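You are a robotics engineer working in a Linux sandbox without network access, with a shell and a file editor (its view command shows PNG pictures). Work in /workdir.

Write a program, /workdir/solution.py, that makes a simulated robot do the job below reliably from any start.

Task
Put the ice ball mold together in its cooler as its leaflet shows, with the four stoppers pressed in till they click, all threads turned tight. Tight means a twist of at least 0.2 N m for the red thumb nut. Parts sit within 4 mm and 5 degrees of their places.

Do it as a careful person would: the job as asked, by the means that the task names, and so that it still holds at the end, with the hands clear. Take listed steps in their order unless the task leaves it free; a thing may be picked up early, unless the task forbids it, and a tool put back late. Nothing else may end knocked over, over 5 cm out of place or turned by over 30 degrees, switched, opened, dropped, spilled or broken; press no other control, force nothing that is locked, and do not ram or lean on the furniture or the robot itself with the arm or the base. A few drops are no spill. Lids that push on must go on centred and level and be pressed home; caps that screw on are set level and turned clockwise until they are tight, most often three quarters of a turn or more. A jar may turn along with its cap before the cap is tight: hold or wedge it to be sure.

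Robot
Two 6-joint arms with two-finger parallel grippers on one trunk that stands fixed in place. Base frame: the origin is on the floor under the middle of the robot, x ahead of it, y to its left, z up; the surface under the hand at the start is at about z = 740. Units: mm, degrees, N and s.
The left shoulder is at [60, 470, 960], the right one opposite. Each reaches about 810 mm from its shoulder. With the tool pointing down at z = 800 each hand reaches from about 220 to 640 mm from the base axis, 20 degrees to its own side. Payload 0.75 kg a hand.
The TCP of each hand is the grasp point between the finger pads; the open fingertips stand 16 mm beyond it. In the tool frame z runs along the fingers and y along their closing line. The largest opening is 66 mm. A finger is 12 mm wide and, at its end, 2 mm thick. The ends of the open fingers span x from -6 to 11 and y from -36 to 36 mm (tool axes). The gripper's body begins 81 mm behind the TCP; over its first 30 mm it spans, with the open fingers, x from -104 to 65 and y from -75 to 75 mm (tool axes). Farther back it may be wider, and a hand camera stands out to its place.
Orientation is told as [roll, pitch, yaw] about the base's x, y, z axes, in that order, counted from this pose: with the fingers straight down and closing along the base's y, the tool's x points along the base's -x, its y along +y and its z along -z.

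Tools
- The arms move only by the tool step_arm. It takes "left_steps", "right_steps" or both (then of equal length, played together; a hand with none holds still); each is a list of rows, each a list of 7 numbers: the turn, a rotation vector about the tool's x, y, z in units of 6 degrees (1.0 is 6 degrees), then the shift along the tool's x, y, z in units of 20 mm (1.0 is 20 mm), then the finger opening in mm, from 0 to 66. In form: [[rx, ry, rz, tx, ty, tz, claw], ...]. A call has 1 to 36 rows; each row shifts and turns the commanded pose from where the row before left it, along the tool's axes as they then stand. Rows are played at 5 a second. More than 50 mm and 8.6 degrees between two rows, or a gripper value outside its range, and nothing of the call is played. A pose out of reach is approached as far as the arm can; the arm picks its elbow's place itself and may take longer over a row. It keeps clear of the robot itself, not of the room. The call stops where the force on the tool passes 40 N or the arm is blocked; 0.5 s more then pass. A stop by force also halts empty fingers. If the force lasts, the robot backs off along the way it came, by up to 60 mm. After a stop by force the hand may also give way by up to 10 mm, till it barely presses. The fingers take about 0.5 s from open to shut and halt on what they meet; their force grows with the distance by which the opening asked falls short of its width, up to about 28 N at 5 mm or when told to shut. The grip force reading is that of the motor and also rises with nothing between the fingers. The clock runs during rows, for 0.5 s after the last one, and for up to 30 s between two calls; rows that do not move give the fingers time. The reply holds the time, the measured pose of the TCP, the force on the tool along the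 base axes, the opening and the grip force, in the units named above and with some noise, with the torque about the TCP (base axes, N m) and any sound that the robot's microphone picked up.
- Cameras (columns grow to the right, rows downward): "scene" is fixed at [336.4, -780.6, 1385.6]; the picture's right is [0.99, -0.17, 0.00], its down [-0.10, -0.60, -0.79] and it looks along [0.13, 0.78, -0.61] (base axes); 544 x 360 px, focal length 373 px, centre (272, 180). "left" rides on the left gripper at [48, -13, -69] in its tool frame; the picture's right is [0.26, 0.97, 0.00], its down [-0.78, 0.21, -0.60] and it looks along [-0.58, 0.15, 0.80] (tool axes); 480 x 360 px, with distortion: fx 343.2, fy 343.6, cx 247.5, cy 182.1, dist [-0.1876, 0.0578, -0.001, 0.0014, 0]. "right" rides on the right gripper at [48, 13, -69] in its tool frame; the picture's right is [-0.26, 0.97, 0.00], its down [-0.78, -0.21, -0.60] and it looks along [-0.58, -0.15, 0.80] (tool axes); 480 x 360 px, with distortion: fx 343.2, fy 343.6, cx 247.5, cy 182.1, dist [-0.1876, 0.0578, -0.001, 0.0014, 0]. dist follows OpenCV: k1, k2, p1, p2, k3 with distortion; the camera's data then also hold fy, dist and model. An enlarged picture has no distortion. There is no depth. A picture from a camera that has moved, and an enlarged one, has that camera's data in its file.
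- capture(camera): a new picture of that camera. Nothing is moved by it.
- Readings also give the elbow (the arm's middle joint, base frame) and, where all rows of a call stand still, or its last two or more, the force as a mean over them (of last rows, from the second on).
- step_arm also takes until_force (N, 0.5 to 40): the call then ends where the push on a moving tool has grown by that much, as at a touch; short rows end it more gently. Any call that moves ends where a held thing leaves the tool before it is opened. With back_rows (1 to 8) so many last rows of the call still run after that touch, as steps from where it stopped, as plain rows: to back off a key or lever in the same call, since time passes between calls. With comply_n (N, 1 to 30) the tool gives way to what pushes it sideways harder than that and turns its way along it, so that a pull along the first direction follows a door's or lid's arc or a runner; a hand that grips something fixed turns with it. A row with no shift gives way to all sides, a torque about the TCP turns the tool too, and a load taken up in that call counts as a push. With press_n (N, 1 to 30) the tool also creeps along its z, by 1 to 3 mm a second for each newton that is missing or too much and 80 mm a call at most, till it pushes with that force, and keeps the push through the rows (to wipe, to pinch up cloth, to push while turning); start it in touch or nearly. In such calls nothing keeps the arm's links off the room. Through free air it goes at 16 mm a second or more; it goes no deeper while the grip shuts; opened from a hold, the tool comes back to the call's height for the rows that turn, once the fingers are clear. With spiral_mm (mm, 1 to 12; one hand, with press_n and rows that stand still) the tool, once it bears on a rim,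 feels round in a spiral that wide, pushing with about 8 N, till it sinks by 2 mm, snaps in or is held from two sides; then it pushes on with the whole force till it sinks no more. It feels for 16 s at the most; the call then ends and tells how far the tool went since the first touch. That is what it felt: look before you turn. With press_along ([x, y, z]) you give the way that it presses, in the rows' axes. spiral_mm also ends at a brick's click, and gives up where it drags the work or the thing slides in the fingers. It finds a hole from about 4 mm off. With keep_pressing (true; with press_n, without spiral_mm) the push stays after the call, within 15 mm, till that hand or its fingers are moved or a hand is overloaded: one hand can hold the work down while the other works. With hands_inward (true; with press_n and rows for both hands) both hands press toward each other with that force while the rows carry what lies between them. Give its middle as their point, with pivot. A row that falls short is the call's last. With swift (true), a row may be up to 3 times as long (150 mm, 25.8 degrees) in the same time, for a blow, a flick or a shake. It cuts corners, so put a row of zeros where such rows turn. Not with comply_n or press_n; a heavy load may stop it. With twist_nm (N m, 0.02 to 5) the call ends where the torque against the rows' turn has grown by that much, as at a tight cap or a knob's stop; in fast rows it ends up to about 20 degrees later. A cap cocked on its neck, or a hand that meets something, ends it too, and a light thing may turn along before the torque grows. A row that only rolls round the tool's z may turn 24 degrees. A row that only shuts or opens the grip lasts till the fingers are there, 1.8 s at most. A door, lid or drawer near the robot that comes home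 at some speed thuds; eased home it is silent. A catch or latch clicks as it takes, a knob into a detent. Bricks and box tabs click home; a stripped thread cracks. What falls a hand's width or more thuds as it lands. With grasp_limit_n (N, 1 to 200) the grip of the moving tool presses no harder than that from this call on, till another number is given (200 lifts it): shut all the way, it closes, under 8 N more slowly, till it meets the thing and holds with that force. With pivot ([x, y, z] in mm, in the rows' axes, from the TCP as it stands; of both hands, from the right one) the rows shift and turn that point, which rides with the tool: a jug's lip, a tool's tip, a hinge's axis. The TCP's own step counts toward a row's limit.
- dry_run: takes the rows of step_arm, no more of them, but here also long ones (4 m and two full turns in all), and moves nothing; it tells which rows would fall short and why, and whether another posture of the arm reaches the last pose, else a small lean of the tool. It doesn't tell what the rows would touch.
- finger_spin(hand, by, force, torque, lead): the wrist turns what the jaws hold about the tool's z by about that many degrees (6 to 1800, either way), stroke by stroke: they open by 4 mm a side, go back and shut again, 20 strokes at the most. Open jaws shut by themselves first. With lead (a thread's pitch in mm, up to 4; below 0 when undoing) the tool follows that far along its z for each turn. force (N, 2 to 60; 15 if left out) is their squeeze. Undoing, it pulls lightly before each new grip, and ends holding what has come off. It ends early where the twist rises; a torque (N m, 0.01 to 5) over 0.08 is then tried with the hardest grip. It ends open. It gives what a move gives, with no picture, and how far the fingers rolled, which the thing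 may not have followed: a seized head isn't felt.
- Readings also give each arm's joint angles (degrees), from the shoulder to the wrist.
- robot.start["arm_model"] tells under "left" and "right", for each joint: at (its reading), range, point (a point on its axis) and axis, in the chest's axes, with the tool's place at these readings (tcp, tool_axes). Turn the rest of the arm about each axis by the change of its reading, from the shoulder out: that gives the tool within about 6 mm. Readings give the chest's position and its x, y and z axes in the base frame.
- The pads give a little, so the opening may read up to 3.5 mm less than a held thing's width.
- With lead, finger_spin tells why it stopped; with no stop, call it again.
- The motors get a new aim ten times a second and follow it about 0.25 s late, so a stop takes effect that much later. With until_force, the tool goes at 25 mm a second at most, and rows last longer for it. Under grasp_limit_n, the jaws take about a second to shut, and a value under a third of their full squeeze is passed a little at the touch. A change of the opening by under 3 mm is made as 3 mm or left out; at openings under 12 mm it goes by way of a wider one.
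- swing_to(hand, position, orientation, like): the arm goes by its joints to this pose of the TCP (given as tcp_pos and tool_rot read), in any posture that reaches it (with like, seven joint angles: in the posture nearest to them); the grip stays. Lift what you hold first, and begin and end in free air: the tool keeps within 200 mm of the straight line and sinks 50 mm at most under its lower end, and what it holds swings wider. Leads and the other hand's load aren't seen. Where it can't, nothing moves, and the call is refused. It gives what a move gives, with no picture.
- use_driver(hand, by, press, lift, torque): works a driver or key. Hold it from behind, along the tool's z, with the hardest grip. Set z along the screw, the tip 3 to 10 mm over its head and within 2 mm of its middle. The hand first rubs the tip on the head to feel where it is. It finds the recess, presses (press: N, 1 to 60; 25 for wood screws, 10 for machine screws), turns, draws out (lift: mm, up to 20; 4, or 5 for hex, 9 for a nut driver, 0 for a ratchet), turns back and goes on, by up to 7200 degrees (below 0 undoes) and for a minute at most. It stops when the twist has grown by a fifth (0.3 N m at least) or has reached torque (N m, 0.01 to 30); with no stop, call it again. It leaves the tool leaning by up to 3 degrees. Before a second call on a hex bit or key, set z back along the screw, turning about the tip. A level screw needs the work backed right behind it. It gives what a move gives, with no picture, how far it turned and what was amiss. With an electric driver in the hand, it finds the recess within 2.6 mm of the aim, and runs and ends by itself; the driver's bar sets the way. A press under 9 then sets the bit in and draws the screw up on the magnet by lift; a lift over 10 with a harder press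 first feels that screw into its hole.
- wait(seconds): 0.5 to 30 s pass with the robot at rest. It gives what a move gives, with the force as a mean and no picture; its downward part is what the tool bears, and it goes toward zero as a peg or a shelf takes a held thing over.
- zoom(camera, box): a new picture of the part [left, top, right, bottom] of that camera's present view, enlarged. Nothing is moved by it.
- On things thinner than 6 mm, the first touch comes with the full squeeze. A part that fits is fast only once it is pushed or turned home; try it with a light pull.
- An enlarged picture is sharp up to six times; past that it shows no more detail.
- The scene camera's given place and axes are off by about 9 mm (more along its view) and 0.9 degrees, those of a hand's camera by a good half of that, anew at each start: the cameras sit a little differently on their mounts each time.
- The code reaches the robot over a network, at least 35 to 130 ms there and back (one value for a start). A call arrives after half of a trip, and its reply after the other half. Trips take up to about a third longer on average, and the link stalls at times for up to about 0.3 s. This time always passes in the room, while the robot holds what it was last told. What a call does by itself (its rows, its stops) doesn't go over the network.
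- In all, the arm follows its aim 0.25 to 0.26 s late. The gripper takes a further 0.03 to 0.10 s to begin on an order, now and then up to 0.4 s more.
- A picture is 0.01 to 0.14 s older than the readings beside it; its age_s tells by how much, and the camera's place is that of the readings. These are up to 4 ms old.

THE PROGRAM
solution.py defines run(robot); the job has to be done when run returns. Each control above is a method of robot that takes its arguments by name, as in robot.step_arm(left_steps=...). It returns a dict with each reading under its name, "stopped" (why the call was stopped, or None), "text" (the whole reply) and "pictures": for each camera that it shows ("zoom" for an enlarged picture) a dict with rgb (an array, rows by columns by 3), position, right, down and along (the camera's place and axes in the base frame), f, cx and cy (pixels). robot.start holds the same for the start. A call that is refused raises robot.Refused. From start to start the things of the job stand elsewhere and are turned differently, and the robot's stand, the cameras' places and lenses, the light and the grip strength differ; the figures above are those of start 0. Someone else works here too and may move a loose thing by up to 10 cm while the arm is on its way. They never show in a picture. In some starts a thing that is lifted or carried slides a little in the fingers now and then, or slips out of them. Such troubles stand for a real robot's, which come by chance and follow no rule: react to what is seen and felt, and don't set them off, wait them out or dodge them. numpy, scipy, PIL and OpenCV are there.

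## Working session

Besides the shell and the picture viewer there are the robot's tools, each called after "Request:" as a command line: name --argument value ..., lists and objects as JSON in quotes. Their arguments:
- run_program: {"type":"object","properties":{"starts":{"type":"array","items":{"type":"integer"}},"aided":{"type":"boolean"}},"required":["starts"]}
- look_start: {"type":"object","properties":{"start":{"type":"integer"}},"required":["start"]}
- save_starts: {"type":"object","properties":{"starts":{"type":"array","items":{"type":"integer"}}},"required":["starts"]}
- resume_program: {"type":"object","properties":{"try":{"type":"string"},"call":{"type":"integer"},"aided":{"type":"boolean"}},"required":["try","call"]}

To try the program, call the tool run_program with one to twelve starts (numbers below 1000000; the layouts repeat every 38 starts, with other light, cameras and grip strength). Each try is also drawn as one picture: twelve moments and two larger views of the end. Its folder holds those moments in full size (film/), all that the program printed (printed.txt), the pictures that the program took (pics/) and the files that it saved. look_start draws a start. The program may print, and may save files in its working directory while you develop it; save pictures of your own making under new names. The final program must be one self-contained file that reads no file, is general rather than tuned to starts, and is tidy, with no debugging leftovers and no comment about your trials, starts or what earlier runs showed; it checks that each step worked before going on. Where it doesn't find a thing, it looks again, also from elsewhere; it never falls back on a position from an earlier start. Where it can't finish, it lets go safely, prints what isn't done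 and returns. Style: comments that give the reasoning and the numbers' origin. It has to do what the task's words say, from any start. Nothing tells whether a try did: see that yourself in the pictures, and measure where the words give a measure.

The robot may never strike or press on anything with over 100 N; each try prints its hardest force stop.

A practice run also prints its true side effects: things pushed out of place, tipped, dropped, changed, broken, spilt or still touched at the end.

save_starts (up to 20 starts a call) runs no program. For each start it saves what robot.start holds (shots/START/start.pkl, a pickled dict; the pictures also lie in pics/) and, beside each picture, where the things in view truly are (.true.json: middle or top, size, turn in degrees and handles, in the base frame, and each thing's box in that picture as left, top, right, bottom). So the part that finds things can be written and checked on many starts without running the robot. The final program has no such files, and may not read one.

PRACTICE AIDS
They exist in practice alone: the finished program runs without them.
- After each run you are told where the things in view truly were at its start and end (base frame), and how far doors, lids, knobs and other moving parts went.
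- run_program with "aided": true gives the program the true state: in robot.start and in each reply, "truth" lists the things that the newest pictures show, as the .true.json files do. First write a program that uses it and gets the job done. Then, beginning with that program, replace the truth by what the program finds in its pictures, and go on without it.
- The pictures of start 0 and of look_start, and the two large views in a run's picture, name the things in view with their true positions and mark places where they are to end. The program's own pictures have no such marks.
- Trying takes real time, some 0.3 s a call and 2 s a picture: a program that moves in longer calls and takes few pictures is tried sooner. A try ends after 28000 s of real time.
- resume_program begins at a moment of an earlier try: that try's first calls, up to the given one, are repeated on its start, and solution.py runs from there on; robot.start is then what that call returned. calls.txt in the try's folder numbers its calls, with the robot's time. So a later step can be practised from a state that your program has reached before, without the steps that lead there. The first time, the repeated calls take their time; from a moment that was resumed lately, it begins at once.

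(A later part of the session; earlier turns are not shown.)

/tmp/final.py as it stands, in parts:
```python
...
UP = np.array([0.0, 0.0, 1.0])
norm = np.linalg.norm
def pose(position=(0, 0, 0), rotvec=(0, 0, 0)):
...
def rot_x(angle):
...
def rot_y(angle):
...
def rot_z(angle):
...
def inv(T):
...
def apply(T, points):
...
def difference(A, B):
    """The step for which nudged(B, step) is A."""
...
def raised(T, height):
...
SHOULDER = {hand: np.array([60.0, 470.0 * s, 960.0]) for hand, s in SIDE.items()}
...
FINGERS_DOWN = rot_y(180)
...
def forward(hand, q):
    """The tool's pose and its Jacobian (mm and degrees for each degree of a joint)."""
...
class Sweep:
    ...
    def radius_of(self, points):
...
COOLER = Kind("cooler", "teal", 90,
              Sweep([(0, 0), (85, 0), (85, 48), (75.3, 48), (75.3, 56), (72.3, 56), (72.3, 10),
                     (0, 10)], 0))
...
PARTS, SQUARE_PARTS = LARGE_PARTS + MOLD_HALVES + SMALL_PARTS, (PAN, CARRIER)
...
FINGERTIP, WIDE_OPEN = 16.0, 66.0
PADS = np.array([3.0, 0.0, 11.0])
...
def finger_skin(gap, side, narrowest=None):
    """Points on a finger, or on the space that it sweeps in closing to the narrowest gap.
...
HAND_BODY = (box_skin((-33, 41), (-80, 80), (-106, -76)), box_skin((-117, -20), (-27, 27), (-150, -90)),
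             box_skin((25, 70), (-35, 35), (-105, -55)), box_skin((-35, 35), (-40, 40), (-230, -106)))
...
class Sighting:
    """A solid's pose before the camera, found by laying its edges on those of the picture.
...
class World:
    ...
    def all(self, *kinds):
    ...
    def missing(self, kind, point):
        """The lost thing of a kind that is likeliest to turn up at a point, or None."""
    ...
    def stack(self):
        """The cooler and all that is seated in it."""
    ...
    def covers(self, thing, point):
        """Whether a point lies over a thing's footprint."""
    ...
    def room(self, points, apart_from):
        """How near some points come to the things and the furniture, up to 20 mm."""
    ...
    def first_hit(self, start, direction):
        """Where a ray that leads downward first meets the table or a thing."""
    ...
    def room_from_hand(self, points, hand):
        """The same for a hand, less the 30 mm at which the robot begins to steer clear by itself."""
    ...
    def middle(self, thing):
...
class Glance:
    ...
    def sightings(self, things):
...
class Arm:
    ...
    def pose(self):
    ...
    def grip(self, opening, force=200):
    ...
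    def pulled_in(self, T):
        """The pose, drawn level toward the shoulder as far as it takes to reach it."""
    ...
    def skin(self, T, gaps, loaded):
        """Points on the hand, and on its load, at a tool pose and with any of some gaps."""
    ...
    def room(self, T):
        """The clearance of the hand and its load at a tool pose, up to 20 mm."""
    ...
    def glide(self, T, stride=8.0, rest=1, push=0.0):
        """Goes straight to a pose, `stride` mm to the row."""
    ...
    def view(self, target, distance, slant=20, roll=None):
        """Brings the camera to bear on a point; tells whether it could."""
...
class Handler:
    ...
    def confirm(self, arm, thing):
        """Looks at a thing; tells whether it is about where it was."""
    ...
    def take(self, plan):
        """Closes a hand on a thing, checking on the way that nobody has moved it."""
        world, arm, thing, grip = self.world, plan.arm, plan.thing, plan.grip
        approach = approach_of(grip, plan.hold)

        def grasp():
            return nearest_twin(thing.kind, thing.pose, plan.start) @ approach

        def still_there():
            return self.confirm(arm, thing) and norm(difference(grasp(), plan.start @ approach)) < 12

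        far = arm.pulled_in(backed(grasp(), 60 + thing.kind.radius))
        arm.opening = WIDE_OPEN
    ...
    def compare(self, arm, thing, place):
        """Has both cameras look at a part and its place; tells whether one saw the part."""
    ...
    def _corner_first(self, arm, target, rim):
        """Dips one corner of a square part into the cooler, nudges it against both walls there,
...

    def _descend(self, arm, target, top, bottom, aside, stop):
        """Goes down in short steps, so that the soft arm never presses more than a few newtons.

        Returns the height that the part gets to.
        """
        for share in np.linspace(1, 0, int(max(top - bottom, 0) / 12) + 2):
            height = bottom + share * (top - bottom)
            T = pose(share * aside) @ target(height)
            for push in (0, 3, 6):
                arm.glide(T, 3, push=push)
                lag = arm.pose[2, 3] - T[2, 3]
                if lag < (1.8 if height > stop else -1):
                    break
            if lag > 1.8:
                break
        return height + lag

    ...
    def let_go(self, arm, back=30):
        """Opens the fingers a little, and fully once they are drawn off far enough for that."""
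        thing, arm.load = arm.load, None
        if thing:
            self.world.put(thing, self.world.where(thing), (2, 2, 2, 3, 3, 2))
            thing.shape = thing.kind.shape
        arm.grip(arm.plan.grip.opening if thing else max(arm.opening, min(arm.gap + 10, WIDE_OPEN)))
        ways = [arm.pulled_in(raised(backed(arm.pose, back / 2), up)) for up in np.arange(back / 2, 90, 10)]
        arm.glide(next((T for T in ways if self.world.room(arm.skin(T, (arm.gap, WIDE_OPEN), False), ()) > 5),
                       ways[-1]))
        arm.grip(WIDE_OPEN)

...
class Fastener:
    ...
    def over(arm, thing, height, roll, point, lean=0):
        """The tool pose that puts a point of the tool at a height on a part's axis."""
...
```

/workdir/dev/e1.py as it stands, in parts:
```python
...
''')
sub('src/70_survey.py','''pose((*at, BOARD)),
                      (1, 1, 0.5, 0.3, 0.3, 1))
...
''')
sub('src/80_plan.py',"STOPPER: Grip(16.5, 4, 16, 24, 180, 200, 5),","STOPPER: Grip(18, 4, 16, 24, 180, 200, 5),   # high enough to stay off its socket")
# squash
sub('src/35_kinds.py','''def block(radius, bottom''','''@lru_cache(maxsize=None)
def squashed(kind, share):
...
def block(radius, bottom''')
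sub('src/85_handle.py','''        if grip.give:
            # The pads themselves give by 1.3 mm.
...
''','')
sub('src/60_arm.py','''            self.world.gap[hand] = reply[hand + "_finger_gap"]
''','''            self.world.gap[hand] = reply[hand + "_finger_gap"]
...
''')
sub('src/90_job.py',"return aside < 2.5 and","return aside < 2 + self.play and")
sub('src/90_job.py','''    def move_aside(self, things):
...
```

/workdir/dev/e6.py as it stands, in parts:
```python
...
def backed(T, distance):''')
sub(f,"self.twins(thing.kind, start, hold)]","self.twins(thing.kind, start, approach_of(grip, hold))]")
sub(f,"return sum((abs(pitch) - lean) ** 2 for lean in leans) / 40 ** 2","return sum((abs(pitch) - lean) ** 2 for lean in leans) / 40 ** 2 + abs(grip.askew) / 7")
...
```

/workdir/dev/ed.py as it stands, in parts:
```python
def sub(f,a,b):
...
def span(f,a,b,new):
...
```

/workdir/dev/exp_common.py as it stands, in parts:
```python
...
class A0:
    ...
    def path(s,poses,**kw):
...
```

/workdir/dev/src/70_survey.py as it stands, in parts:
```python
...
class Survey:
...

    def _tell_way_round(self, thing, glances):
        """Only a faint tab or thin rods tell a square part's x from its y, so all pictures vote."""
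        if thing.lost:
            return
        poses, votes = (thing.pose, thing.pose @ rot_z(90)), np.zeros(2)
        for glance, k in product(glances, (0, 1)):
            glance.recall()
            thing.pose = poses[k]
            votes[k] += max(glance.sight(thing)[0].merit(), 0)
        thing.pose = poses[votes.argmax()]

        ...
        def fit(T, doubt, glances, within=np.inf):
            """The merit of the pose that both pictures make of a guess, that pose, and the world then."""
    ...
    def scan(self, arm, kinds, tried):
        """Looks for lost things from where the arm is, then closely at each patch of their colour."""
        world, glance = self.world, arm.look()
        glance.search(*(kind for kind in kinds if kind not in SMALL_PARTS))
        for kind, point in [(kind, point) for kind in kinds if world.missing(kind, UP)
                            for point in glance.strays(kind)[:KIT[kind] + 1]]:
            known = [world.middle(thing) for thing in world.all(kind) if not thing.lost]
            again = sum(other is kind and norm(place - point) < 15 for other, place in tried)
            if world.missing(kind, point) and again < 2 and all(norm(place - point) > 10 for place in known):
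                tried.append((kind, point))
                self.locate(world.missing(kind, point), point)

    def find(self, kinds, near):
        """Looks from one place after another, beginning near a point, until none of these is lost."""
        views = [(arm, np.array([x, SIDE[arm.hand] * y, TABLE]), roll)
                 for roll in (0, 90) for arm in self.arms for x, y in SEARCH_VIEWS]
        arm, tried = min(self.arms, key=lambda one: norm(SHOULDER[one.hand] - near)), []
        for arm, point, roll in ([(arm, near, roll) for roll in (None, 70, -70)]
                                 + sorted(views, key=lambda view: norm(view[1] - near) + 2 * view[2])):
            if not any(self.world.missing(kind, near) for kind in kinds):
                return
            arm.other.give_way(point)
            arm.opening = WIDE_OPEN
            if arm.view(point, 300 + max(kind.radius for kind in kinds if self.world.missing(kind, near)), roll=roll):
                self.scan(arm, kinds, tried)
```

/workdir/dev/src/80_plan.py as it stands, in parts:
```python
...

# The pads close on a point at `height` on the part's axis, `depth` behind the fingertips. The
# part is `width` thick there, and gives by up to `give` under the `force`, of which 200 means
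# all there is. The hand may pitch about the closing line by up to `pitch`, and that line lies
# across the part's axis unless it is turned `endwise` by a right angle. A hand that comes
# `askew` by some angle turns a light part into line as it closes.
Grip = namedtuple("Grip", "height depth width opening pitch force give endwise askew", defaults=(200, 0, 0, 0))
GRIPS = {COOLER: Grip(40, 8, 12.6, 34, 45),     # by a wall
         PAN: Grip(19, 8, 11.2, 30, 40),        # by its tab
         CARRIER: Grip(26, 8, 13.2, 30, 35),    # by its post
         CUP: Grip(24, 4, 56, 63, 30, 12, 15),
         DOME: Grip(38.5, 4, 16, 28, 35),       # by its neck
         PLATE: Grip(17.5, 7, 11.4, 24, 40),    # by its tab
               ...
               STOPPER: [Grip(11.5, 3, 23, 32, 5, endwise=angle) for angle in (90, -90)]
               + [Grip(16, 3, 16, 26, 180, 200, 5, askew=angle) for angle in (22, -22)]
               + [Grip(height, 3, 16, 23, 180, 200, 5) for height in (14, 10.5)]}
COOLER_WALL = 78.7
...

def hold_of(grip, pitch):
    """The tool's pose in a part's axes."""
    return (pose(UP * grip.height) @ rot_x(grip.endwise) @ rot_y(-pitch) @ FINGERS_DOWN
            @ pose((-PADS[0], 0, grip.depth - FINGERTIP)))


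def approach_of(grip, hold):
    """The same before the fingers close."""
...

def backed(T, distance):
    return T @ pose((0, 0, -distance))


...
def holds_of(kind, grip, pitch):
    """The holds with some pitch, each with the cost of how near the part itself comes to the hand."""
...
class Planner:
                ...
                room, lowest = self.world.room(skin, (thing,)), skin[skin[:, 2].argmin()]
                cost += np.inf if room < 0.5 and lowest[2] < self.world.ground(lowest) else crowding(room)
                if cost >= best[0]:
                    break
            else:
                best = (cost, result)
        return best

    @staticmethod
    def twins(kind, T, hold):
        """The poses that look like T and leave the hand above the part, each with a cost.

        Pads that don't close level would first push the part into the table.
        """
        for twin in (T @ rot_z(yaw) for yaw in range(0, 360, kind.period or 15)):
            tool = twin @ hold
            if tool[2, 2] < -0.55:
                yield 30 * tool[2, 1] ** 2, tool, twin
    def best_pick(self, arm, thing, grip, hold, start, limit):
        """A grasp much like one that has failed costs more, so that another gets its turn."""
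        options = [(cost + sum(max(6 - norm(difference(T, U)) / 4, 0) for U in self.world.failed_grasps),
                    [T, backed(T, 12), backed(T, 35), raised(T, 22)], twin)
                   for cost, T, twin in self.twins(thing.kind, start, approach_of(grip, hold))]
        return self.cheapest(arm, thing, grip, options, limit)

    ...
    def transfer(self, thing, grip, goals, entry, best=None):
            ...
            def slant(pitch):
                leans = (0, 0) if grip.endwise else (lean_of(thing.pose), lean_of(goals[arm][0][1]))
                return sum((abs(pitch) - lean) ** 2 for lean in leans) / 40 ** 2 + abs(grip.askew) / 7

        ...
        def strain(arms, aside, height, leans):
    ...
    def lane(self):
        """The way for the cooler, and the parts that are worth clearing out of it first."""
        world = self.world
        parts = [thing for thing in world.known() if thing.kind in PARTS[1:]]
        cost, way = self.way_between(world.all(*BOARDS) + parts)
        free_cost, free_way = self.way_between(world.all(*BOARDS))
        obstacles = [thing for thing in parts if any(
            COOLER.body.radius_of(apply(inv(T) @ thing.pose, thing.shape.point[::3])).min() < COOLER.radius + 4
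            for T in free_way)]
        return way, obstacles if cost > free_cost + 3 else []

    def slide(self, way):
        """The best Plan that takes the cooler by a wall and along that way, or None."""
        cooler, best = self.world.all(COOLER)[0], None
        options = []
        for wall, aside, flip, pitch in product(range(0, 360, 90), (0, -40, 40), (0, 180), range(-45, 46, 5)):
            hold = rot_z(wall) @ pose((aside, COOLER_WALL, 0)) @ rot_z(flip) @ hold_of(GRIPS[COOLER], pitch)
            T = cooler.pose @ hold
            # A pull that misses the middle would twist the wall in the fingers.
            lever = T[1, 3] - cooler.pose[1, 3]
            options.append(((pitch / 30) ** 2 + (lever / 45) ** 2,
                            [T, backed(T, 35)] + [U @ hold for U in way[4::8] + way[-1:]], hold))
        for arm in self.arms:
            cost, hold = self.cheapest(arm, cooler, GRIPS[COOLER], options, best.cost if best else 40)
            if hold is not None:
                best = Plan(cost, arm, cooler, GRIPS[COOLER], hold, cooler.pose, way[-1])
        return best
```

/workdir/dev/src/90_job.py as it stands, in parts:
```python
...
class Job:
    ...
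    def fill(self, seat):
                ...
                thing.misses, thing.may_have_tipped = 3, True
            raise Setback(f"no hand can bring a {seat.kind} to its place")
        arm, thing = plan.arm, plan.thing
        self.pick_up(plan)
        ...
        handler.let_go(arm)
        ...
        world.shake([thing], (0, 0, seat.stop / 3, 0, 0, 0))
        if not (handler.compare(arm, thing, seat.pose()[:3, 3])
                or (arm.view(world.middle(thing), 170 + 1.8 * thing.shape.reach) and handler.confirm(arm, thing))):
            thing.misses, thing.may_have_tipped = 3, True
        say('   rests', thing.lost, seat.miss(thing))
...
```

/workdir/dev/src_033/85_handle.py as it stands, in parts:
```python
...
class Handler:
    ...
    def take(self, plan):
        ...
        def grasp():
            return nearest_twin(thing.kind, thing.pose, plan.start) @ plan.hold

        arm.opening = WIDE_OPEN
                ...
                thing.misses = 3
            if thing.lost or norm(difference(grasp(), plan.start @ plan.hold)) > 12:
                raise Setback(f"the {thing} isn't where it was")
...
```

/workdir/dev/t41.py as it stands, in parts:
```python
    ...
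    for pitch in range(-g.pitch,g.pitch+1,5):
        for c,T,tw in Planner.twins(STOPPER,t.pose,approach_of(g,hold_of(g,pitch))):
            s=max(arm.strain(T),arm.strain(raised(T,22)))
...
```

```bash
cd /workdir/dev && export OMP_NUM_THREADS=1 OPENBLAS_NUM_THREADS=1; python3 - <<'E'
from ed import *
span('src/80_plan.py','# The pads close on a point','GRIPS = {COOLER','''# The pads close on a point at `height` on the part's axis, `depth` behind the fingertips. The
# part is `width` thick there, and gives by up to `give` under the `force`, of which 200 means
# all there is. The hand may pitch about the closing line by up to `pitch`, and that line lies
# across the part's axis unless it is turned `endwise` by a right angle. A hand that comes
# `askew` by some angle turns a light part into line as it closes. An unsure grip has a `cost`.
Grip = namedtuple("Grip", "height depth width opening pitch force give endwise askew cost",
                  defaults=(200, 0, 0, 0, 0))
''')
sub('src/80_plan.py','''askew=angle) for angle in (22, -22)]
               + [Grip(height, 3, 16, 23, 180, 200, 5) for height in (14, 10.5)]}''','''askew=angle, cost=3) for angle in (22, -22)]
               + [Grip(14.5, 3, 16, 24, 180, 200, 5), Grip(10.5, 3, 16, 23, 180, 200, 5, cost=2)]}''')
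sub('src/80_plan.py','''/ 40 ** 2 + abs(grip.askew) / 7''','''/ 40 ** 2 + grip.cost''')
E
sh build.sh xc.py; python3 t41.py 38 258 817 828 | head -4; python3 t41.py 38 265 1014 1017 | head -4; grep -n "^ *817\|^ *818\|^ *816" /workdir/runs/038_start258/calls.txt | cut -c1-150; echo /workdir/runs/038_start258/ck/0817.pkl > resume.txt; cat final.py
```

```text
286.5 668.2034137859703
[671.18 128.1  748.72] [-0.31  0.95  0.  ]
left 13.3 Grip(height=16, depth=3, width=16, opening=26, pitch=180, force=200, give=5, endwise=0, askew=-22, cost=3) lean 32 30 [416.54 292.91 756.  ]
1.296264410018921
295.5 674.2631315245541
[614.02 284.91 756.32] [-0.45 -0.89 -0.  ]
left 12.0 Grip(height=10.5, depth=3, width=16, opening=23, pitch=180, force=200, give=5, endwise=0, askew=0, cost=2) lean 1 0 [405.54 166.43 756.  ]
1.8546791076660156
816:816 1143.6 s zoom
817:817 1143.8 s zoom
818:818 1153.3 s step_arm
# writes the self-contained program to the given path, and lists names that are defined but never used
import glob,re,ast,sys,collections
s=''.join(open(f).read() for f in sorted(glob.glob('/workdir/dev/src/*.py')))
s=''.join(l for l in s.splitlines(True) if not re.match(r'\s*say\(',l) and not l.rstrip().endswith('# dev'))
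s=re.sub(r'\n+(# -{70,}\n# \w)',r'\n\n\n\1',s).rstrip()+'\n'
t=ast.parse(s); open(sys.argv[1],'w').write(s)
used=collections.Counter()
for n in ast.walk(t):
    if isinstance(n,ast.Name) and isinstance(n.ctx,ast.Load): used[n.id]+=1
    if isinstance(n,ast.Attribute) and isinstance(n.ctx,ast.Load): used[n.attr]+=1
for n in ast.walk(t):
    name=n.name if isinstance(n,(ast.FunctionDef,ast.ClassDef)) else n.id if isinstance(n,ast.Name) else n.attr if isinstance(n,ast.Attribute) else (n.asname or n.name) if isinstance(n,ast.alias) else None
    if name and not used[name] and not name.startswith('__') and name not in('_','run'): print('unused',name,getattr(n,'lineno',0))
    if isinstance(n,ast.FunctionDef):
        L={x.id for x in ast.walk(n) if isinstance(x,ast.Name) and isinstance(x.ctx,ast.Load)}
        for v in {x.id for x in ast.walk(n) if isinstance(x,ast.Name)}|{a.arg for a in n.args.args}:
            if v not in L and v!='_': print('unused local',v,'in',n.name)
L=s.splitlines(); print(len(L),'lines; over 110:',sum(len(l)>110 for l in L),'over 100:',sum(len(l)>100 for l in L),'longest',max(map(len,L)),'say' in used)
```

Request:
resume_program --try "038_start258" --call 817

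```text
start 258: the program ran to its end; ended at 1556 s after 274 calls; force stops 0; side effects: none; picture: runs/039_start258/film.png
truly, at the start (base frame, mm): mold cooler middle [463.0, 82.0, 768.0], turned -103.0 degrees; water pan middle [415.0, -119.0, 763.0], turned -90.0 degrees; mold carrier middle [579.0, -119.0, 789.0], turned -90.0 degrees; blue mold cup middle [425.0, 440.0, 766.0], turned -90.0 degrees; white mold dome middle [505.0, 440.0, 770.0], turned -90.0 degrees; blue mold cup middle [425.0, 373.0, 766.0], turned -90.0 degrees; white mold dome middle [505.0, 373.0, 770.0], turned -90.0 degrees; blue mold cup middle [425.0, 306.0, 766.0], turned -90.0 degrees; white mold dome middle [505.0, 306.0, 770.0], turned -90.0 degrees; blue mold cup middle [425.0, 239.0, 766.0], turned -90.0 degrees; white mold dome middle [505.0, 239.0, 770.0], turned -90.0 degrees; clamp plate middle [395.0, -309.0, 761.0], turned -90.0 degrees; cooler hood middle [567.0, -309.0, 808.0], turned -90.0 degrees; orange stopper middle [635.0, 478.0, 748.0], turned 109.0 degrees; orange stopper middle [585.0, 410.0, 761.0], turned -90.0 degrees; orange stopper middle [637.0, 192.0, 748.0], turned -60.0 degrees
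truly, at the end (base frame, mm): mold cooler middle [382.0, 84.0, 768.0], turned -89.0 degrees; blue mold cup middle [347.0, 51.0, 799.0], turned -145.0 degrees; white mold dome middle [415.0, 120.0, 832.0], turned -31.0 degrees; blue mold cup middle [415.0, 52.0, 799.0], turned -148.0 degrees; white mold dome middle [346.0, 119.0, 832.0], turned -35.0 degrees; blue mold cup middle [346.0, 118.0, 799.0], turned 82.0 degrees; white mold dome middle [346.0, 52.0, 832.0], turned -95.0 degrees; blue mold cup middle [415.0, 119.0, 799.0], turned -104.0 degrees; white mold dome middle [415.0, 52.0, 832.0], turned -118.0 degrees; cooler hood middle [382.0, 84.0, 848.0], turned -89.0 degrees; orange stopper middle [415.0, 120.0, 858.0], turned 22.0 degrees; orange stopper middle [346.0, 52.0, 858.0], turned -13.0 degrees; orange stopper middle [346.0, 119.0, 858.0], turned -2.0 degrees; orange stopper middle [415.0, 52.0, 858.0], turned -129.0 degrees; red thumb nut middle [381.0, 146.0, 854.0], turned -163.0 degrees; red thumb nut middle [381.0, 24.0, 854.0], turned 126.0 degrees
DONE
```

```bash
cd /workdir/dev && ./lg 39 258 | head -20; echo /workdir/runs/038_start265/ck/1014.pkl > resume.txt
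```

```text
 817    0 == checkpoint 817 21 setting a stopper in its place
 817    0 plan stopper left 8.1 [621.12 188.45 748.23] 91 lean 24 5 to [416.54 292.91 756.  ] -90
 820 1156    recover stopper False 0.65 [0. 0. 0. 0. 0. 0.]
 820 1156 SETBACK the stopper isn't where it was
 826 1169    locate stopper [669.1  140.49 745.5 ] (array([667.72, 138.92, 748.86]), 90)
 826 1169 plan stopper left 13.2 [671.21 127.96 748.82] 90 lean 33 30 to [416.54 292.91 756.  ] 0
 835 1189    took stopper gap 16.4 [ 0.15 -0.31 -0.69 -0.14  0.17 -0.09]
 835 1189 SETBACK the fingers didn't close on the stopper
 844 1206    locate stopper [664.61 140.08 745.5 ] (array([664.17, 137.67, 748.41]), 90)
 844 1206 plan stopper left 14.9 [667.89 126.79 748.36] 90 lean 33 30 to [470.75 337.12 756.  ] 0
 853 1221    took stopper gap 16.4 [ 0.54  0.63  1.03 -0.16  0.09  0.18]
 853 1221 SETBACK the fingers didn't close on the stopper
 862 1240 plan stopper left 17.8 [668.13 127.   748.25] 90 lean 37 35 to [416.54 292.91 756.  ] 0
 870 1252    took stopper gap 16.0 [ 1.04 -0.38  1.47  0.08 -0.38  0.13]
 870 1252 SETBACK the fingers didn't close on the stopper
 879 1269 plan stopper left 19.6 [668.55 127.17 748.25] 90 lean 42 40 to [470.75 337.12 756.  ] 0
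 886 1281    took stopper gap 16.0 [ 0.12 -0.51  0.89  0.05  0.05  0.18]
 886 1281 SETBACK the fingers didn't close on the stopper
 895 1299 plan stopper left 20.2 [668.62 127.29 748.36] 90 lean 33 30 to [416.54 292.91 756.  ] 0
 903 1311    took stopper gap 13.6 [0.28 0.52 0.93 0.1  0.09 0.31]
```

Request:
resume_program --try "038_start265" --call 1014

```text
start 265: the program ran to its end; ended at 1676 s after 203 calls; force stops 1, the hardest at 40 N; side effects: none; picture: runs/040_start265/film.png
truly, at the start (base frame, mm): mold cooler middle [440.0, -25.0, 768.0], turned -175.0 degrees; water pan middle [376.0, -227.0, 763.0], turned -11.0 degrees; mold carrier middle [577.0, -217.0, 789.0], turned -89.0 degrees; blue mold cup middle [425.0, 340.0, 766.0], turned -90.0 degrees; white mold dome middle [505.0, 340.0, 770.0], turned -90.0 degrees; blue mold cup middle [425.0, 273.0, 766.0], turned -90.0 degrees; white mold dome middle [505.0, 273.0, 770.0], turned -90.0 degrees; blue mold cup middle [425.0, 206.0, 766.0], turned -90.0 degrees; white mold dome middle [505.0, 206.0, 770.0], turned -90.0 degrees; blue mold cup middle [425.0, 139.0, 766.0], turned -90.0 degrees; white mold dome middle [505.0, 139.0, 770.0], turned -90.0 degrees; clamp plate middle [396.0, -411.0, 761.0], turned -89.0 degrees; cooler hood middle [568.0, -407.0, 808.0], turned -89.0 degrees; orange stopper middle [577.0, 422.0, 748.0], turned -83.0 degrees; orange stopper middle [566.0, 325.0, 756.0], turned 118.0 degrees; orange stopper middle [604.0, 278.0, 756.0], turned 154.0 degrees
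truly, at the end (base frame, mm): mold cooler middle [390.0, 5.0, 768.0], turned 179.0 degrees; mold carrier middle [389.0, 4.0, 821.0], turned -91.0 degrees; blue mold cup middle [354.0, -30.0, 799.0], turned 131.0 degrees; white mold dome middle [353.0, -30.0, 832.0], turned -138.0 degrees; blue mold cup middle [424.0, 37.0, 799.0], turned -161.0 degrees; white mold dome middle [424.0, 37.0, 832.0], turned 122.0 degrees; blue mold cup middle [422.0, -30.0, 799.0], turned 86.0 degrees; white mold dome middle [356.0, 39.0, 832.0], turned 102.0 degrees; blue mold cup middle [356.0, 38.0, 799.0], turned -47.0 degrees; white mold dome middle [422.0, -30.0, 832.0], turned -130.0 degrees; cooler hood middle [389.0, 4.0, 848.0], turned 179.0 degrees; orange stopper middle [424.0, 37.0, 858.0], turned 159.0 degrees; orange stopper middle [355.0, 39.0, 857.0], turned -140.0 degrees; orange stopper middle [422.0, -30.0, 858.0], turned -120.0 degrees; red thumb nut middle [390.0, 65.0, 854.0], turned 9.0 degrees; red thumb nut middle [388.0, -57.0, 854.0], turned 31.0 degrees
DONE
```

```bash
cd /workdir/runs && grep -A3 -E "took stopper gap (15|16|17|18|19)" 03[0-7]*/log.txt | cut -c1-170 | head -60; cd ../dev; ./lg 39 258 | sed -n 20,32p; ./lg 40 265 | head -12; grep -A4 " 903 " ../runs/039_start258/log.txt
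```

```text
035_start188/log.txt: 782 1141    took stopper gap 18.2 [-0.59  0.11 -3.04 -0.    0.32  0.09]
035_start188/log.txt- 784 1143    load stopper True gap 13.8 [ 0.02  0.03  1.43  0.03 -0.25  0.02]
035_start188/log.txt- 786 1148    load stopper True gap 13.8 [-0.19 -0.04  0.5   0.21  0.26  0.03]
035_start188/log.txt- 787 1148      right sees True 5 / 14
--
037_start248/log.txt: 873 1239    took stopper gap 16.4 [ 0.37  0.57 -0.4   0.22 -0.2  -0.05]
037_start248/log.txt- 875 1240    recover stopper False -inf [0. 0. 0. 0. 0. 0.]
037_start248/log.txt- 875 1240    load stopper False gap 16.4 [-0.77  0.   -0.24  0.   -0.29  0.  ]
037_start248/log.txt- 878 1245     miss stopper share 0.73 sup 0.49 fill 0.49 sur 1
 903 1311    took stopper gap 13.6 [0.28 0.52 0.93 0.1  0.09 0.31]
 916 1329 plan stopper left 5.4 [416.97 292.29 756.31] 89 lean 39 50 to [341.47 118.7  848.08] 0
 923 1338    took stopper gap 14.0 [-1.01  0.58 -0.51  0.15  0.23 -0.11]
 949 1376    follow 210 210 [0. 0. 0. 0. 0. 0.]
 950 1376    rests False [0.84 1.62 0.09]
 950 1376 == checkpoint 950 22 pressing a stopper home
 963 1404   [step_arm] {'heard': 'snap'}
 967 1407 == checkpoint 967 23 pressing a stopper home
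 978 1422   [step_arm] {'heard': 'snap'}
 982 1425 == checkpoint 982 24 pressing a stopper home
 992 1436   [step_arm] {'heard': 'snap'}
 996 1439 == checkpoint 996 25 pressing a stopper home
1005 1448   [step_arm] {'heard': 'snap'}
1014    0 == checkpoint 1014 21 setting a stopper in its place
1014    0 plan stopper left 12.0 [614.02 284.91 756.32] 90 lean 1 0 to [405.54 166.43 756.  ] 0
1025 1432    took stopper gap 14.1 [ 0.37  0.57  0.29 -0.03 -0.2   0.02]
1038 1450 plan stopper left 7.2 [407.05 165.33 755.54] 90 lean 40 50 to [358.85  38.03 847.96] 0
1046 1460    took stopper gap 14.1 [-0.25 -0.8   0.37 -0.27 -0.24  0.05]
1077 1491    rests False [0.76 1.65 0.21]
1077 1491 == checkpoint 1077 22 pressing a stopper home
1089 1512   [step_arm] {'heard': 'snap'}
1093 1515 == checkpoint 1093 23 pressing a stopper home
1105 1528   [step_arm] {'heard': 'snap'}
1109 1531 == checkpoint 1109 24 pressing a stopper home
1119 1547   [step_arm] {'heard': 'snap'}
 903 1311    took stopper gap 13.6 [0.28 0.52 0.93 0.1  0.09 0.31]
 905 1312    load stopper True gap 13.6 [ 0.24 -0.06  1.03  0.11 -0.27 -0.04]
 908 1320    load stopper True gap 13.6 [ 0.24 -0.12  1.05  0.21 -0.14 -0.04]
 916 1329 plan stopper left 5.4 [416.97 292.29 756.31] 89 lean 39 50 to [341.47 118.7  848.08] 0
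 923 1338    took stopper gap 14.0 [-1.01  0.58 -0.51  0.15  0.23 -0.11]
```

```bash
cd /workdir/dev && export OMP_NUM_THREADS=1 OPENBLAS_NUM_THREADS=1; python3 - <<'E'
from ed import *
f='src/80_plan.py'
sub(f,'''# across the part's axis unless it is turned `endwise` by a right angle. A hand that comes
# `askew` by some angle turns a light part into line as it closes. An unsure grip has a `cost`.
''','''# across the part's axis, unless it is turned `endwise` by a right angle or `askew` by a smaller
# one. An unsure grip has a `cost`.
''')
sub(f,'''Grip(16, 3, 16, 26, 180, 200, 5, askew''','''Grip(16, 3, 18.4, 26, 180, 200, 5, askew''')
span(f,'def hold_of','def backed','''def hold_of(grip, pitch):
    """The tool's pose in a part's axes."""
    return (pose(UP * grip.height) @ rot_x(grip.endwise) @ rot_y(-pitch) @ FINGERS_DOWN
            @ rot_z(grip.askew) @ pose((-PADS[0], 0, grip.depth - FINGERTIP)))


''')
sub(f,'''self.twins(thing.kind, start, approach_of(grip, hold))''','''self.twins(thing.kind, start, hold)''')
f='src/85_handle.py'
sub(f,'''        approach = approach_of(grip, plan.hold)
''','')
sub(f,'''plan.start) @ approach
''','''plan.start) @ plan.hold
''')
sub(f,'''plan.start @ approach))''','''plan.start @ plan.hold))''')
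E
grep -n approach_of src/*.py; sed -i 's/approach_of(g,hold_of(g,pitch))/hold_of(g,pitch)/' t41.py; sh build.sh xc.py; python3 t41.py 38 258 817 828 | head -4; python3 t41.py 38 265 1014 1017 | head -4; python3 final.py /tmp/f.py; awk 'length>105 {print FILENAME": "FNR": "length}' src/*.py | wc -l; awk 'length>108 {print FNR": "$0}' /tmp/f.py; sed -n '/def strays/,$p' src/50_world.py
```

```text
286.5 668.2034137859703
[671.18 128.1  748.72] [-0.31  0.95  0.  ]
left 13.6 Grip(height=16, depth=3, width=18.4, opening=26, pitch=180, force=200, give=5, endwise=0, askew=-22, cost=3) lean 37 38 [416.54 292.91 756.  ]
1.230349063873291
295.5 674.2631315245541
[614.02 284.91 756.32] [-0.45 -0.89 -0.  ]
left 12.0 Grip(height=10.5, depth=3, width=16, opening=23, pitch=180, force=200, give=5, endwise=0, askew=0, cost=2) lean 1 0 [405.54 166.43 756.  ]
1.7388980388641357
unused local eye in facing
unused local self in hides
unused local eye in hides
unused local count in strays
unused local self in _tell_way_round
unused local self in _descend
2601 lines; over 110: 9 over 100: 97 longest 119 False
48
416:             points += list(np.linspace(a, b, int(norm(b - a) / min(2.5 + back / 8, 5.5)) + 1, endpoint=False))
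908:             if thing not in apart_from and norm(middle - np.clip(middle, low, high)) < thing.shape.reach + nearest:
1094:         return Sighting(self.view, thing.shape, thing.kind.colour, back @ T, spread, others, within), D, spread
1179:             return sum(fit.extent * (fit.support - 0.4) for fit in self.sightings(stack).values() if fit.credible)
1222:                 taken = any(norm((world.middle(other) - point)[:2]) < 0.7 * (other.kind.radius + kind.radius)
1246:                     point = world.first_hit(self.camera[:3, 3], ray) + ray / ray[2] * np.ptp(kind.levels) / 2
1374:             miss = difference(forward(self.hand, self.joints - self.bias)[0], forward(self.hand, path[-1])[0])
1443:         skins = [finger_skin(round(max(gaps)), side, round(min(gaps))) for side in (1, -1)] + list(HAND_BODY)
1451:         return min(self.world.room(points, (self.load,)), self.world.room_from_hand(points, self.other.hand))
1496:         """The lowest way that is clear, so that nothing could fall far, and the room that it has to spare."""
1707:             sure = sum(one.share for one in fits) > 0.7 and all(one.convincing or one.share < 0.2 for one in fits)
1741:             if world.missing(kind, point) and again < 2 and all(norm(place - point) > 10 for place in known):
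1756:             if arm.view(point, 300 + max(kind.radius for kind in kinds if self.world.missing(kind, near)), roll=roll):
1886:                      if goals[arm] and slant(pitch) < 6.5 for cost, hold in holds_of(thing.kind, grip, pitch)]
1906:         """Up to four handy poses for standing a thing clear of the cooler's lane, well apart, with costs."""
1917:                 cost = ((norm((point - SHOULDER[arm.hand])[:2]) - 450) / 90) ** 2 + norm(point - cooler) / 300
1935:         """Poses with costs. A part on its side has to lie so that it can be taken slantwise from its top."""
1983:         """The cost of the best place that the cooler can slide to between some things, and the way there."""
2009:             COOLER.body.radius_of(apply(inv(T) @ thing.pose, thing.shape.point[::3])).min() < COOLER.radius + 4
2017:         for wall, aside, flip, pitch in product(range(0, 360, 90), (0, -40, 40), (0, 180), range(-45, 46, 5)):
2162:                 top, aside = self._corner_first(arm, target, rim) if seat.kind in SQUARE_PARTS else (rim - 3.5, 0 * UP)
2238:         arm.glide(next((T for T in ways if self.world.room(arm.skin(T, (arm.gap, WIDE_OPEN), False), ()) > 5),
2277:             return (lean / 5) ** 2 + max(arm.strain(raised(self.over(arm, thing, height, roll, point, lean), up))
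2517:         if world.stack() == [cooler] and (cooler.lost or norm(difference(cooler.pose, self.workplace)) > 12):
2539:                 or (arm.view(world.middle(thing), 170 + 1.8 * thing.shape.reach) and handler.confirm(arm, thing))):
    def strays(self, kind):
        """Points, likeliest first, where a kind's colour shows although no known thing has it."""
        world, view, back = self.world, self.view, inv(self.camera)
        layer = view.clear * view.colours[kind.colour]
        for thing in world.all(*PARTS):
            alike = len({thing.kind.colour, kind.colour} - {"white", "grey"}) == 0
            if (alike or thing.kind.colour == kind.colour) and not thing.lost:
                view.blank(layer, apply(back @ world.where(thing), thing.shape.point[::5]), 4)
        patches = cv2.morphologyEx(np.uint8(layer > 0.4), cv2.MORPH_OPEN, np.ones((3, 3)))
        count, labels, _, centres = cv2.connectedComponentsWithStats(
            cv2.morphologyEx(patches, cv2.MORPH_CLOSE, np.ones((5, 5))))
        found = []
        for amount, pixel in zip(np.bincount(labels.ravel(), layer.ravel())[1:], centres[1:]):
            ray = self.camera[:3, :3] @ unit(np.r_[(pixel - view.centre) / view.f, 1])
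            if ray[2] < -0.4:
                far = self.camera[:3, 3] + ray * (TABLE - self.camera[2, 3]) / ray[2]
                share = amount / (np.pi * self.size_of(kind, far) ** 2)
                if 0.12 < share < 5:
                    point = world.first_hit(self.camera[:3, 3], ray) + ray / ray[2] * np.ptp(kind.levels) / 2
                    if world.within_reach(point):
                        found.append((abs(np.log(share)), point))
        return [point for _, point in sorted(found, key=lambda one: one[0])]
```

```bash
cd /workdir/dev && cat src/00_head.py src/10_geom.py src/20_kin.py
```

```text
"""Puts the ice ball mold together in its cooler."""

from collections import namedtuple
from contextlib import suppress
from functools import cached_property, lru_cache
from itertools import product

import cv2
import numpy as np
from scipy.spatial.transform import Rotation

# ----------------------------------------------------------------------------
# Poses. All are 4x4 matrices; lengths are in mm and angles in degrees.
# ----------------------------------------------------------------------------

RAD = np.pi / 180
UP = np.array([0.0, 0.0, 1.0])
norm = np.linalg.norm


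def pose(position=(0, 0, 0), rotvec=(0, 0, 0)):
    T = np.eye(4)
    T[:3, :3] = cv2.Rodrigues(np.asarray(rotvec, float) * RAD)[0]
    T[:3, 3] = position
    return T


def frame(x, y, z, origin=(0, 0, 0)):
    T = np.eye(4)
    T[:3] = np.column_stack([x, y, z, origin])
    return T


def rot_x(angle):
    return pose(rotvec=(angle, 0, 0))


def rot_y(angle):
    return pose(rotvec=(0, angle, 0))


def rot_z(angle):
    return pose(rotvec=(0, 0, angle))


def inv(T):
    out = np.eye(4)
    out[:3, :3] = T[:3, :3].T
    out[:3, 3] = -T[:3, :3].T @ T[:3, 3]
    return out


def apply(T, points):
    return np.asarray(points, float) @ T[:3, :3].T + T[:3, 3]


def rotvec_of(T):
    return Rotation.from_matrix(T[:3, :3]).as_rotvec() / RAD


def nudged(T, step):
    """T shifted by step[:3] and turned about its own origin by step[3:], in outer axes."""
    out = pose(rotvec=step[3:]) @ T
    out[:3, 3] = T[:3, 3] + step[:3]
    return out


def difference(A, B):
    """The step for which nudged(B, step) is A."""
    return np.concatenate([A[:3, 3] - B[:3, 3], rotvec_of(A @ inv(B))])


def carried(offset):
    """The matrix that retells a small step about one point as the step of a point at offset."""
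    out = np.eye(6)
    out[:3, 3:] = np.cross(np.eye(3), offset).T * RAD
    return out


def turned(T):
    """The matrix that retells a small step in T's axes in the outer axes."""
    return np.kron(np.eye(2), T[:3, :3])


def raised(T, height):
    return pose((0, 0, height)) @ T


def unit(v):
    return v / np.maximum(norm(v, axis=-1, keepdims=True), 1e-9)


def wrap(angle, period=360.0):
    return (angle + period / 2) % period - period / 2


def heading(v):
    return np.arctan2(v[1], v[0]) / RAD


def lean_of(T):
    """The angle between a pose's z axis and the vertical."""
    return np.arccos(np.clip(T[2, 2], -1, 1)) / RAD


# ----------------------------------------------------------------------------
# The arm. Lengths and ranges are those of robot.start["arm_model"]; the left
# arm's waist and roll joints count the other way round.
# ----------------------------------------------------------------------------

SIDE = {"left": 1, "right": -1}
SHOULDER = {hand: np.array([60.0, 470.0 * s, 960.0]) for hand, s in SIDE.items()}
UPPER_ARM, ELBOW_CRANK, FOREARM, WRIST_TO_TCP = 305.85, 11.23, 300.0, 199.8
JOINT_LOW = np.array([-175.0, -104.0, 2.0, -175.0, -105.0, -175.0])
JOINT_HIGH = np.array([175.0, 70.0, 178.0, 175.0, 126.0, 175.0])
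JOINT_AXIS = (2, 1, 1, 0, 1, 0)
FINGERS_DOWN = rot_y(180)
LINKS = (np.eye(4), rot_y(ELBOW_CRANK - 90), pose((UPPER_ARM, 0, 0), (0, -ELBOW_CRANK, 0)),
         pose((FOREARM, 0, 0)), np.eye(4), np.eye(4))
FLANGE = pose((WRIST_TO_TCP, 0, 0), (0, 90, 0))


def forward(hand, q):
    """The tool's pose and its Jacobian (mm and degrees for each degree of a joint)."""
    T = pose(SHOULDER[hand])
    axes, points = np.zeros((6, 3)), np.zeros((6, 3))
    for j, (link, axis) in enumerate(zip(LINKS, JOINT_AXIS)):
        T = T @ link @ pose(rotvec=np.eye(3)[axis] * q[j])
        axes[j], points[j] = T[:3, axis], T[:3, 3]
    T = T @ FLANGE
    return T, np.vstack([np.cross(axes, T[:3, 3] - points).T * RAD, axes.T])


def weight_torques(q, T, J):
    """N m about each joint, with the arm's mass lumped at the elbow, the wrist and the TCP."""
    elbow = UPPER_ARM * np.sin((q[1] + ELBOW_CRANK) * RAD) * np.eye(6)[1]
    wrist = -(carried(-WRIST_TO_TCP * T[:3, 2]) @ J)[2] / RAD
    return 9.81e-3 * (0.8 * elbow + 0.82 * wrist - 0.36 * J[2] / RAD)


def wrist_of(hand, T):
    """From the shoulder to the point where the three wrist axes meet."""
    return T[:3, 3] - WRIST_TO_TCP * T[:3, 2] - SHOULDER[hand]


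def inverse(hand, T):
    """Joint angles with the elbow up and the wrist bent down; a stretched arm if too far."""
    w = wrist_of(hand, T)
    d = min(norm(w), UPPER_ARM + FOREARM - 1e-6)
    bend = np.arccos((d * d - UPPER_ARM ** 2 - FOREARM ** 2) / (2 * UPPER_ARM * FOREARM))
    rise = np.arctan2(w[2], norm(w[:2])) + np.arcsin(FOREARM * np.sin(bend) / d)
    q = [heading(w), 90 - rise / RAD - ELBOW_CRANK, bend / RAD + ELBOW_CRANK]
    W = inv(rot_z(q[0]) @ rot_y(q[1] + q[2] - 90)) @ T @ inv(FLANGE)
    return np.array(q + [np.arctan2(W[1, 0], -W[2, 0]) / RAD,
                         np.arccos(np.clip(W[0, 0], -1, 1)) / RAD,
                         np.arctan2(W[0, 1], W[0, 2]) / RAD])


def tool_pose(position, azimuth, lean=0.0, roll=0.0):
    """Fingers down, their tips leaning toward the azimuth, then rolled about their own axis."""
    return pose(position) @ rot_z(azimuth) @ rot_y(-lean) @ FINGERS_DOWN @ rot_z(roll)


def bearing(hand, position):
    return heading(np.asarray(position)[:2] - SHOULDER[hand][:2])
```

```bash
cd /workdir/dev && export OMP_NUM_THREADS=1 OPENBLAS_NUM_THREADS=1; python3 - <<'E'
from ed import *
sub('src/35_kinds.py','''            points += list(np.linspace(a, b, int(norm(b - a) / min(2.5 + back / 8, 5.5)) + 1, endpoint=False))
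''','''            count = int(norm(b - a) / min(2.5 + back / 8, 5.5)) + 1
            points += list(np.linspace(a, b, count, endpoint=False))
''')
f='src/50_world.py'
sub(f,'''            if thing not in apart_from and norm(middle - np.clip(middle, low, high)) < thing.shape.reach + nearest:
''','''            at_least = norm(middle - np.clip(middle, low, high)) - thing.shape.reach
            if thing not in apart_from and at_least < nearest:
''')
sub(f,'''        return Sighting(self.view, thing.shape, thing.kind.colour, back @ T, spread, others, within), D, spread
''','''        sighting = Sighting(self.view, thing.shape, thing.kind.colour, back @ T, spread, others, within)
        return sighting, D, spread
''')
sub(f,'''            return sum(fit.extent * (fit.support - 0.4) for fit in self.sightings(stack).values() if fit.credible)
''','''            fits = self.sightings(stack).values()
            return sum(fit.extent * (fit.support - 0.4) for fit in fits if fit.credible)
''')
sub(f,'''                taken = any(norm((world.middle(other) - point)[:2]) < 0.7 * (other.kind.radius + kind.radius)
                            or (other.kind.period and world.covers(other, point))
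                            for other in world.all(*PARTS) if not other.lost)
''','''                taken = any(
                    norm((world.middle(other) - point)[:2]) < 0.7 * (other.kind.radius + kind.radius)
                    or (other.kind.period and world.covers(other, point))
                    for other in world.all(*PARTS) if not other.lost)
''')
sub(f,'''count, labels, _, centres''','''_, labels, _, centres''')
sub(f,'''                    point = world.first_hit(self.camera[:3, 3], ray) + ray / ray[2] * np.ptp(kind.levels) / 2
''','''                    under = world.first_hit(self.camera[:3, 3], ray)
                    point = under + ray / ray[2] * np.ptp(kind.levels) / 2
''')
f='src/60_arm.py'
sub(f,'''            miss = difference(forward(self.hand, self.joints - self.bias)[0], forward(self.hand, path[-1])[0])
''','''            miss = difference(*(forward(self.hand, q)[0] for q in (self.joints - self.bias, path[-1])))
''')
sub(f,'''        skins = [finger_skin(round(max(gaps)), side, round(min(gaps))) for side in (1, -1)] + list(HAND_BODY)
''','''        skins = [finger_skin(round(max(gaps)), side, round(min(gaps))) for side in (1, -1)]
        skins += HAND_BODY
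''')
sub(f,'''        return min(self.world.room(points, (self.load,)), self.world.room_from_hand(points, self.other.hand))
''','''        return min(self.world.room(points, (self.load,)),
                   self.world.room_from_hand(points, self.other.hand))
''')
sub(f,'''"""The lowest way that is clear, so that nothing could fall far, and the room that it has to spare."""''',
'''"""The lowest clear way, from which nothing could fall far, and the room it has to spare."""''')
f='src/70_survey.py'
sub(f,'''            sure = sum(one.share for one in fits) > 0.7 and all(one.convincing or one.share < 0.2 for one in fits)
''','''            sure = (sum(one.share for one in fits) > 0.7
                    and all(one.convincing or one.share < 0.2 for one in fits))
''')
sub(f,'''            known = [world.middle(thing) for thing in world.all(kind) if not thing.lost]
''','''            known = any(norm(world.middle(one) - point) <= 10 for one in world.all(kind) if not one.lost)
''')
sub(f,''' and again < 2 and all(norm(place - point) > 10 for place in known):''',''' and again < 2 and not known:''')
sub(f,'''            if not any(self.world.missing(kind, near) for kind in kinds):
                return
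''','''            sizes = [kind.radius for kind in kinds if self.world.missing(kind, near)]
            if not sizes:
                return
''')
sub(f,'''300 + max(kind.radius for kind in kinds if self.world.missing(kind, near)), roll=roll)''','''300 + max(sizes), roll=roll)''')
sub(f,'''    def _tell_way_round(self, thing, glances):''','''    @staticmethod
    def _tell_way_round(thing, glances):''')
f='src/80_plan.py'
sub(f,'''                     if goals[arm] and slant(pitch) < 6.5 for cost, hold in holds_of(thing.kind, grip, pitch)]
''','''                     if goals[arm] and slant(pitch) < 6.5
                     for cost, hold in holds_of(thing.kind, grip, pitch)]
''')
sub(f,'''"""Up to four handy poses for standing a thing clear of the cooler's lane, well apart, with costs."""''',
'''"""Up to four handy poses, with costs, for standing a thing clear of the cooler's lane."""''')
sub(f,'''                cost = ((norm((point - SHOULDER[arm.hand])[:2]) - 450) / 90) ** 2 + norm(point - cooler) / 300
''','''                reach = norm((point - SHOULDER[arm.hand])[:2])
                cost = ((reach - 450) / 90) ** 2 + norm(point - cooler) / 300
''')
sub(f,'''"""Poses with costs. A part on its side has to lie so that it can be taken slantwise from its top."""''',
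'''"""Poses with costs. A part on its side has to be in reach slantwise from its top."""''')
sub(f,'''"""The cost of the best place that the cooler can slide to between some things, and the way there."""''',
'''"""The cost of the best place for the cooler to slide to between some things, and the way."""''')
sub(f,'''        obstacles = [thing for thing in parts if any(
            COOLER.body.radius_of(apply(inv(T) @ thing.pose, thing.shape.point[::3])).min() < COOLER.radius + 4
            for T in free_way)]
        return way, obstacles if cost > free_cost + 3 else []
''','''
        def in_the_way(thing):
            outlines = (apply(inv(T) @ thing.pose, thing.shape.point[::3]) for T in free_way)
            return any(COOLER.body.radius_of(points).min() < COOLER.radius + 4 for points in outlines)

        return way, [thing for thing in parts if cost > free_cost + 3 and in_the_way(thing)]
''')
sub(f,'''        options = []
        for wall, aside, flip, pitch in product(range(0, 360, 90), (0, -40, 40), (0, 180), range(-45, 46, 5)):
            hold = rot_z(wall) @ pose((aside, COOLER_WALL, 0)) @ rot_z(flip) @ hold_of(GRIPS[COOLER], pitch)
''','''        spots = [rot_z(wall) @ pose((aside, COOLER_WALL, 0)) @ rot_z(flip)
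                 for wall, aside, flip in product(range(0, 360, 90), (0, -40, 40), (0, 180))]
        options = []
        for spot, pitch in product(spots, range(-45, 46, 5)):
            hold = spot @ hold_of(GRIPS[COOLER], pitch)
''')
f='src/85_handle.py'
sub(f,'''                top, aside = self._corner_first(arm, target, rim) if seat.kind in SQUARE_PARTS else (rim - 3.5, 0 * UP)
''','''                top, aside = rim - 3.5, np.zeros(3)
                if seat.kind in SQUARE_PARTS:
                    top, aside = self._corner_first(arm, target, rim)
''')
sub(f,'''    def _descend(self, arm,''','''    @staticmethod
    def _descend(arm,''')
sub(f,'''        ways = [arm.pulled_in(raised(backed(arm.pose, back / 2), up)) for up in np.arange(back / 2, 90, 10)]
        arm.glide(next((T for T in ways if self.world.room(arm.skin(T, (arm.gap, WIDE_OPEN), False), ()) > 5),
                       ways[-1]))
''','''        for up in np.arange(back / 2, 90, 10):
            T = arm.pulled_in(raised(backed(arm.pose, back / 2), up))
            if self.world.room(arm.skin(T, (arm.gap, WIDE_OPEN), False), ()) > 5:
                break
        arm.glide(T)
''')
f='src/87_fasten.py'
sub(f,'''            return (lean / 5) ** 2 + max(arm.strain(raised(self.over(arm, thing, height, roll, point, lean), up))
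                                         for roll in rolls for up in (0, 15))
''','''            poses = [self.over(arm, thing, height + up, roll, point, lean)
                     for roll in rolls for up in (0, 15)]
            return (lean / 5) ** 2 + max(map(arm.strain, poses))
''')
f='src/90_job.py'
sub(f,'''        if world.stack() == [cooler] and (cooler.lost or norm(difference(cooler.pose, self.workplace)) > 12):
''','''        strayed = cooler.lost or norm(difference(cooler.pose, self.workplace)) > 12
        if strayed and world.stack() == [cooler]:
''')
sub(f,'''        if not (handler.compare(arm, thing, seat.pose()[:3, 3])
                or (arm.view(world.middle(thing), 170 + 1.8 * thing.shape.reach) and handler.confirm(arm, thing))):
''','''        seen = handler.compare(arm, thing, seat.pose()[:3, 3])
        if not seen and arm.view(world.middle(thing), 170 + 1.8 * thing.shape.reach):
            seen = handler.confirm(arm, thing)
        if not seen:
''')
E
python3 final.py /tmp/f.py; sh build.sh xc.py; python3 dry.py 0 2 7 18 30 37 2>&1 | tail
```

```text
unused local eye in facing
unused local eye in hides
unused local self in hides
2627 lines; over 110: 0 over 100: 76 longest 108 False
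  File "/workdir/dev/lib.py", line 2575, in fill
    handler.insert(plan, seat)
    ~~~~~~~~~~~~~~^^^^^^^^^^^^
  File "/workdir/dev/lib.py", line 2192, in insert
    if self._descend(arm, target, top, bottom, aside, seat.stop) < bottom + seat.drop:
       ~~~~~~~~~~~~~^^^^^^^^^^^^^^^^^^^^^^^^^^^^^^^^^^^^^^^^^^^^
  File "/workdir/dev/lib.py", line 2233, in _descend
    say('   down', round(height, 1), push, difference(self.world.where(arm.load), T @ arm.load.pose))
                                                      ^^^^
NameError: name 'self' is not defined
```

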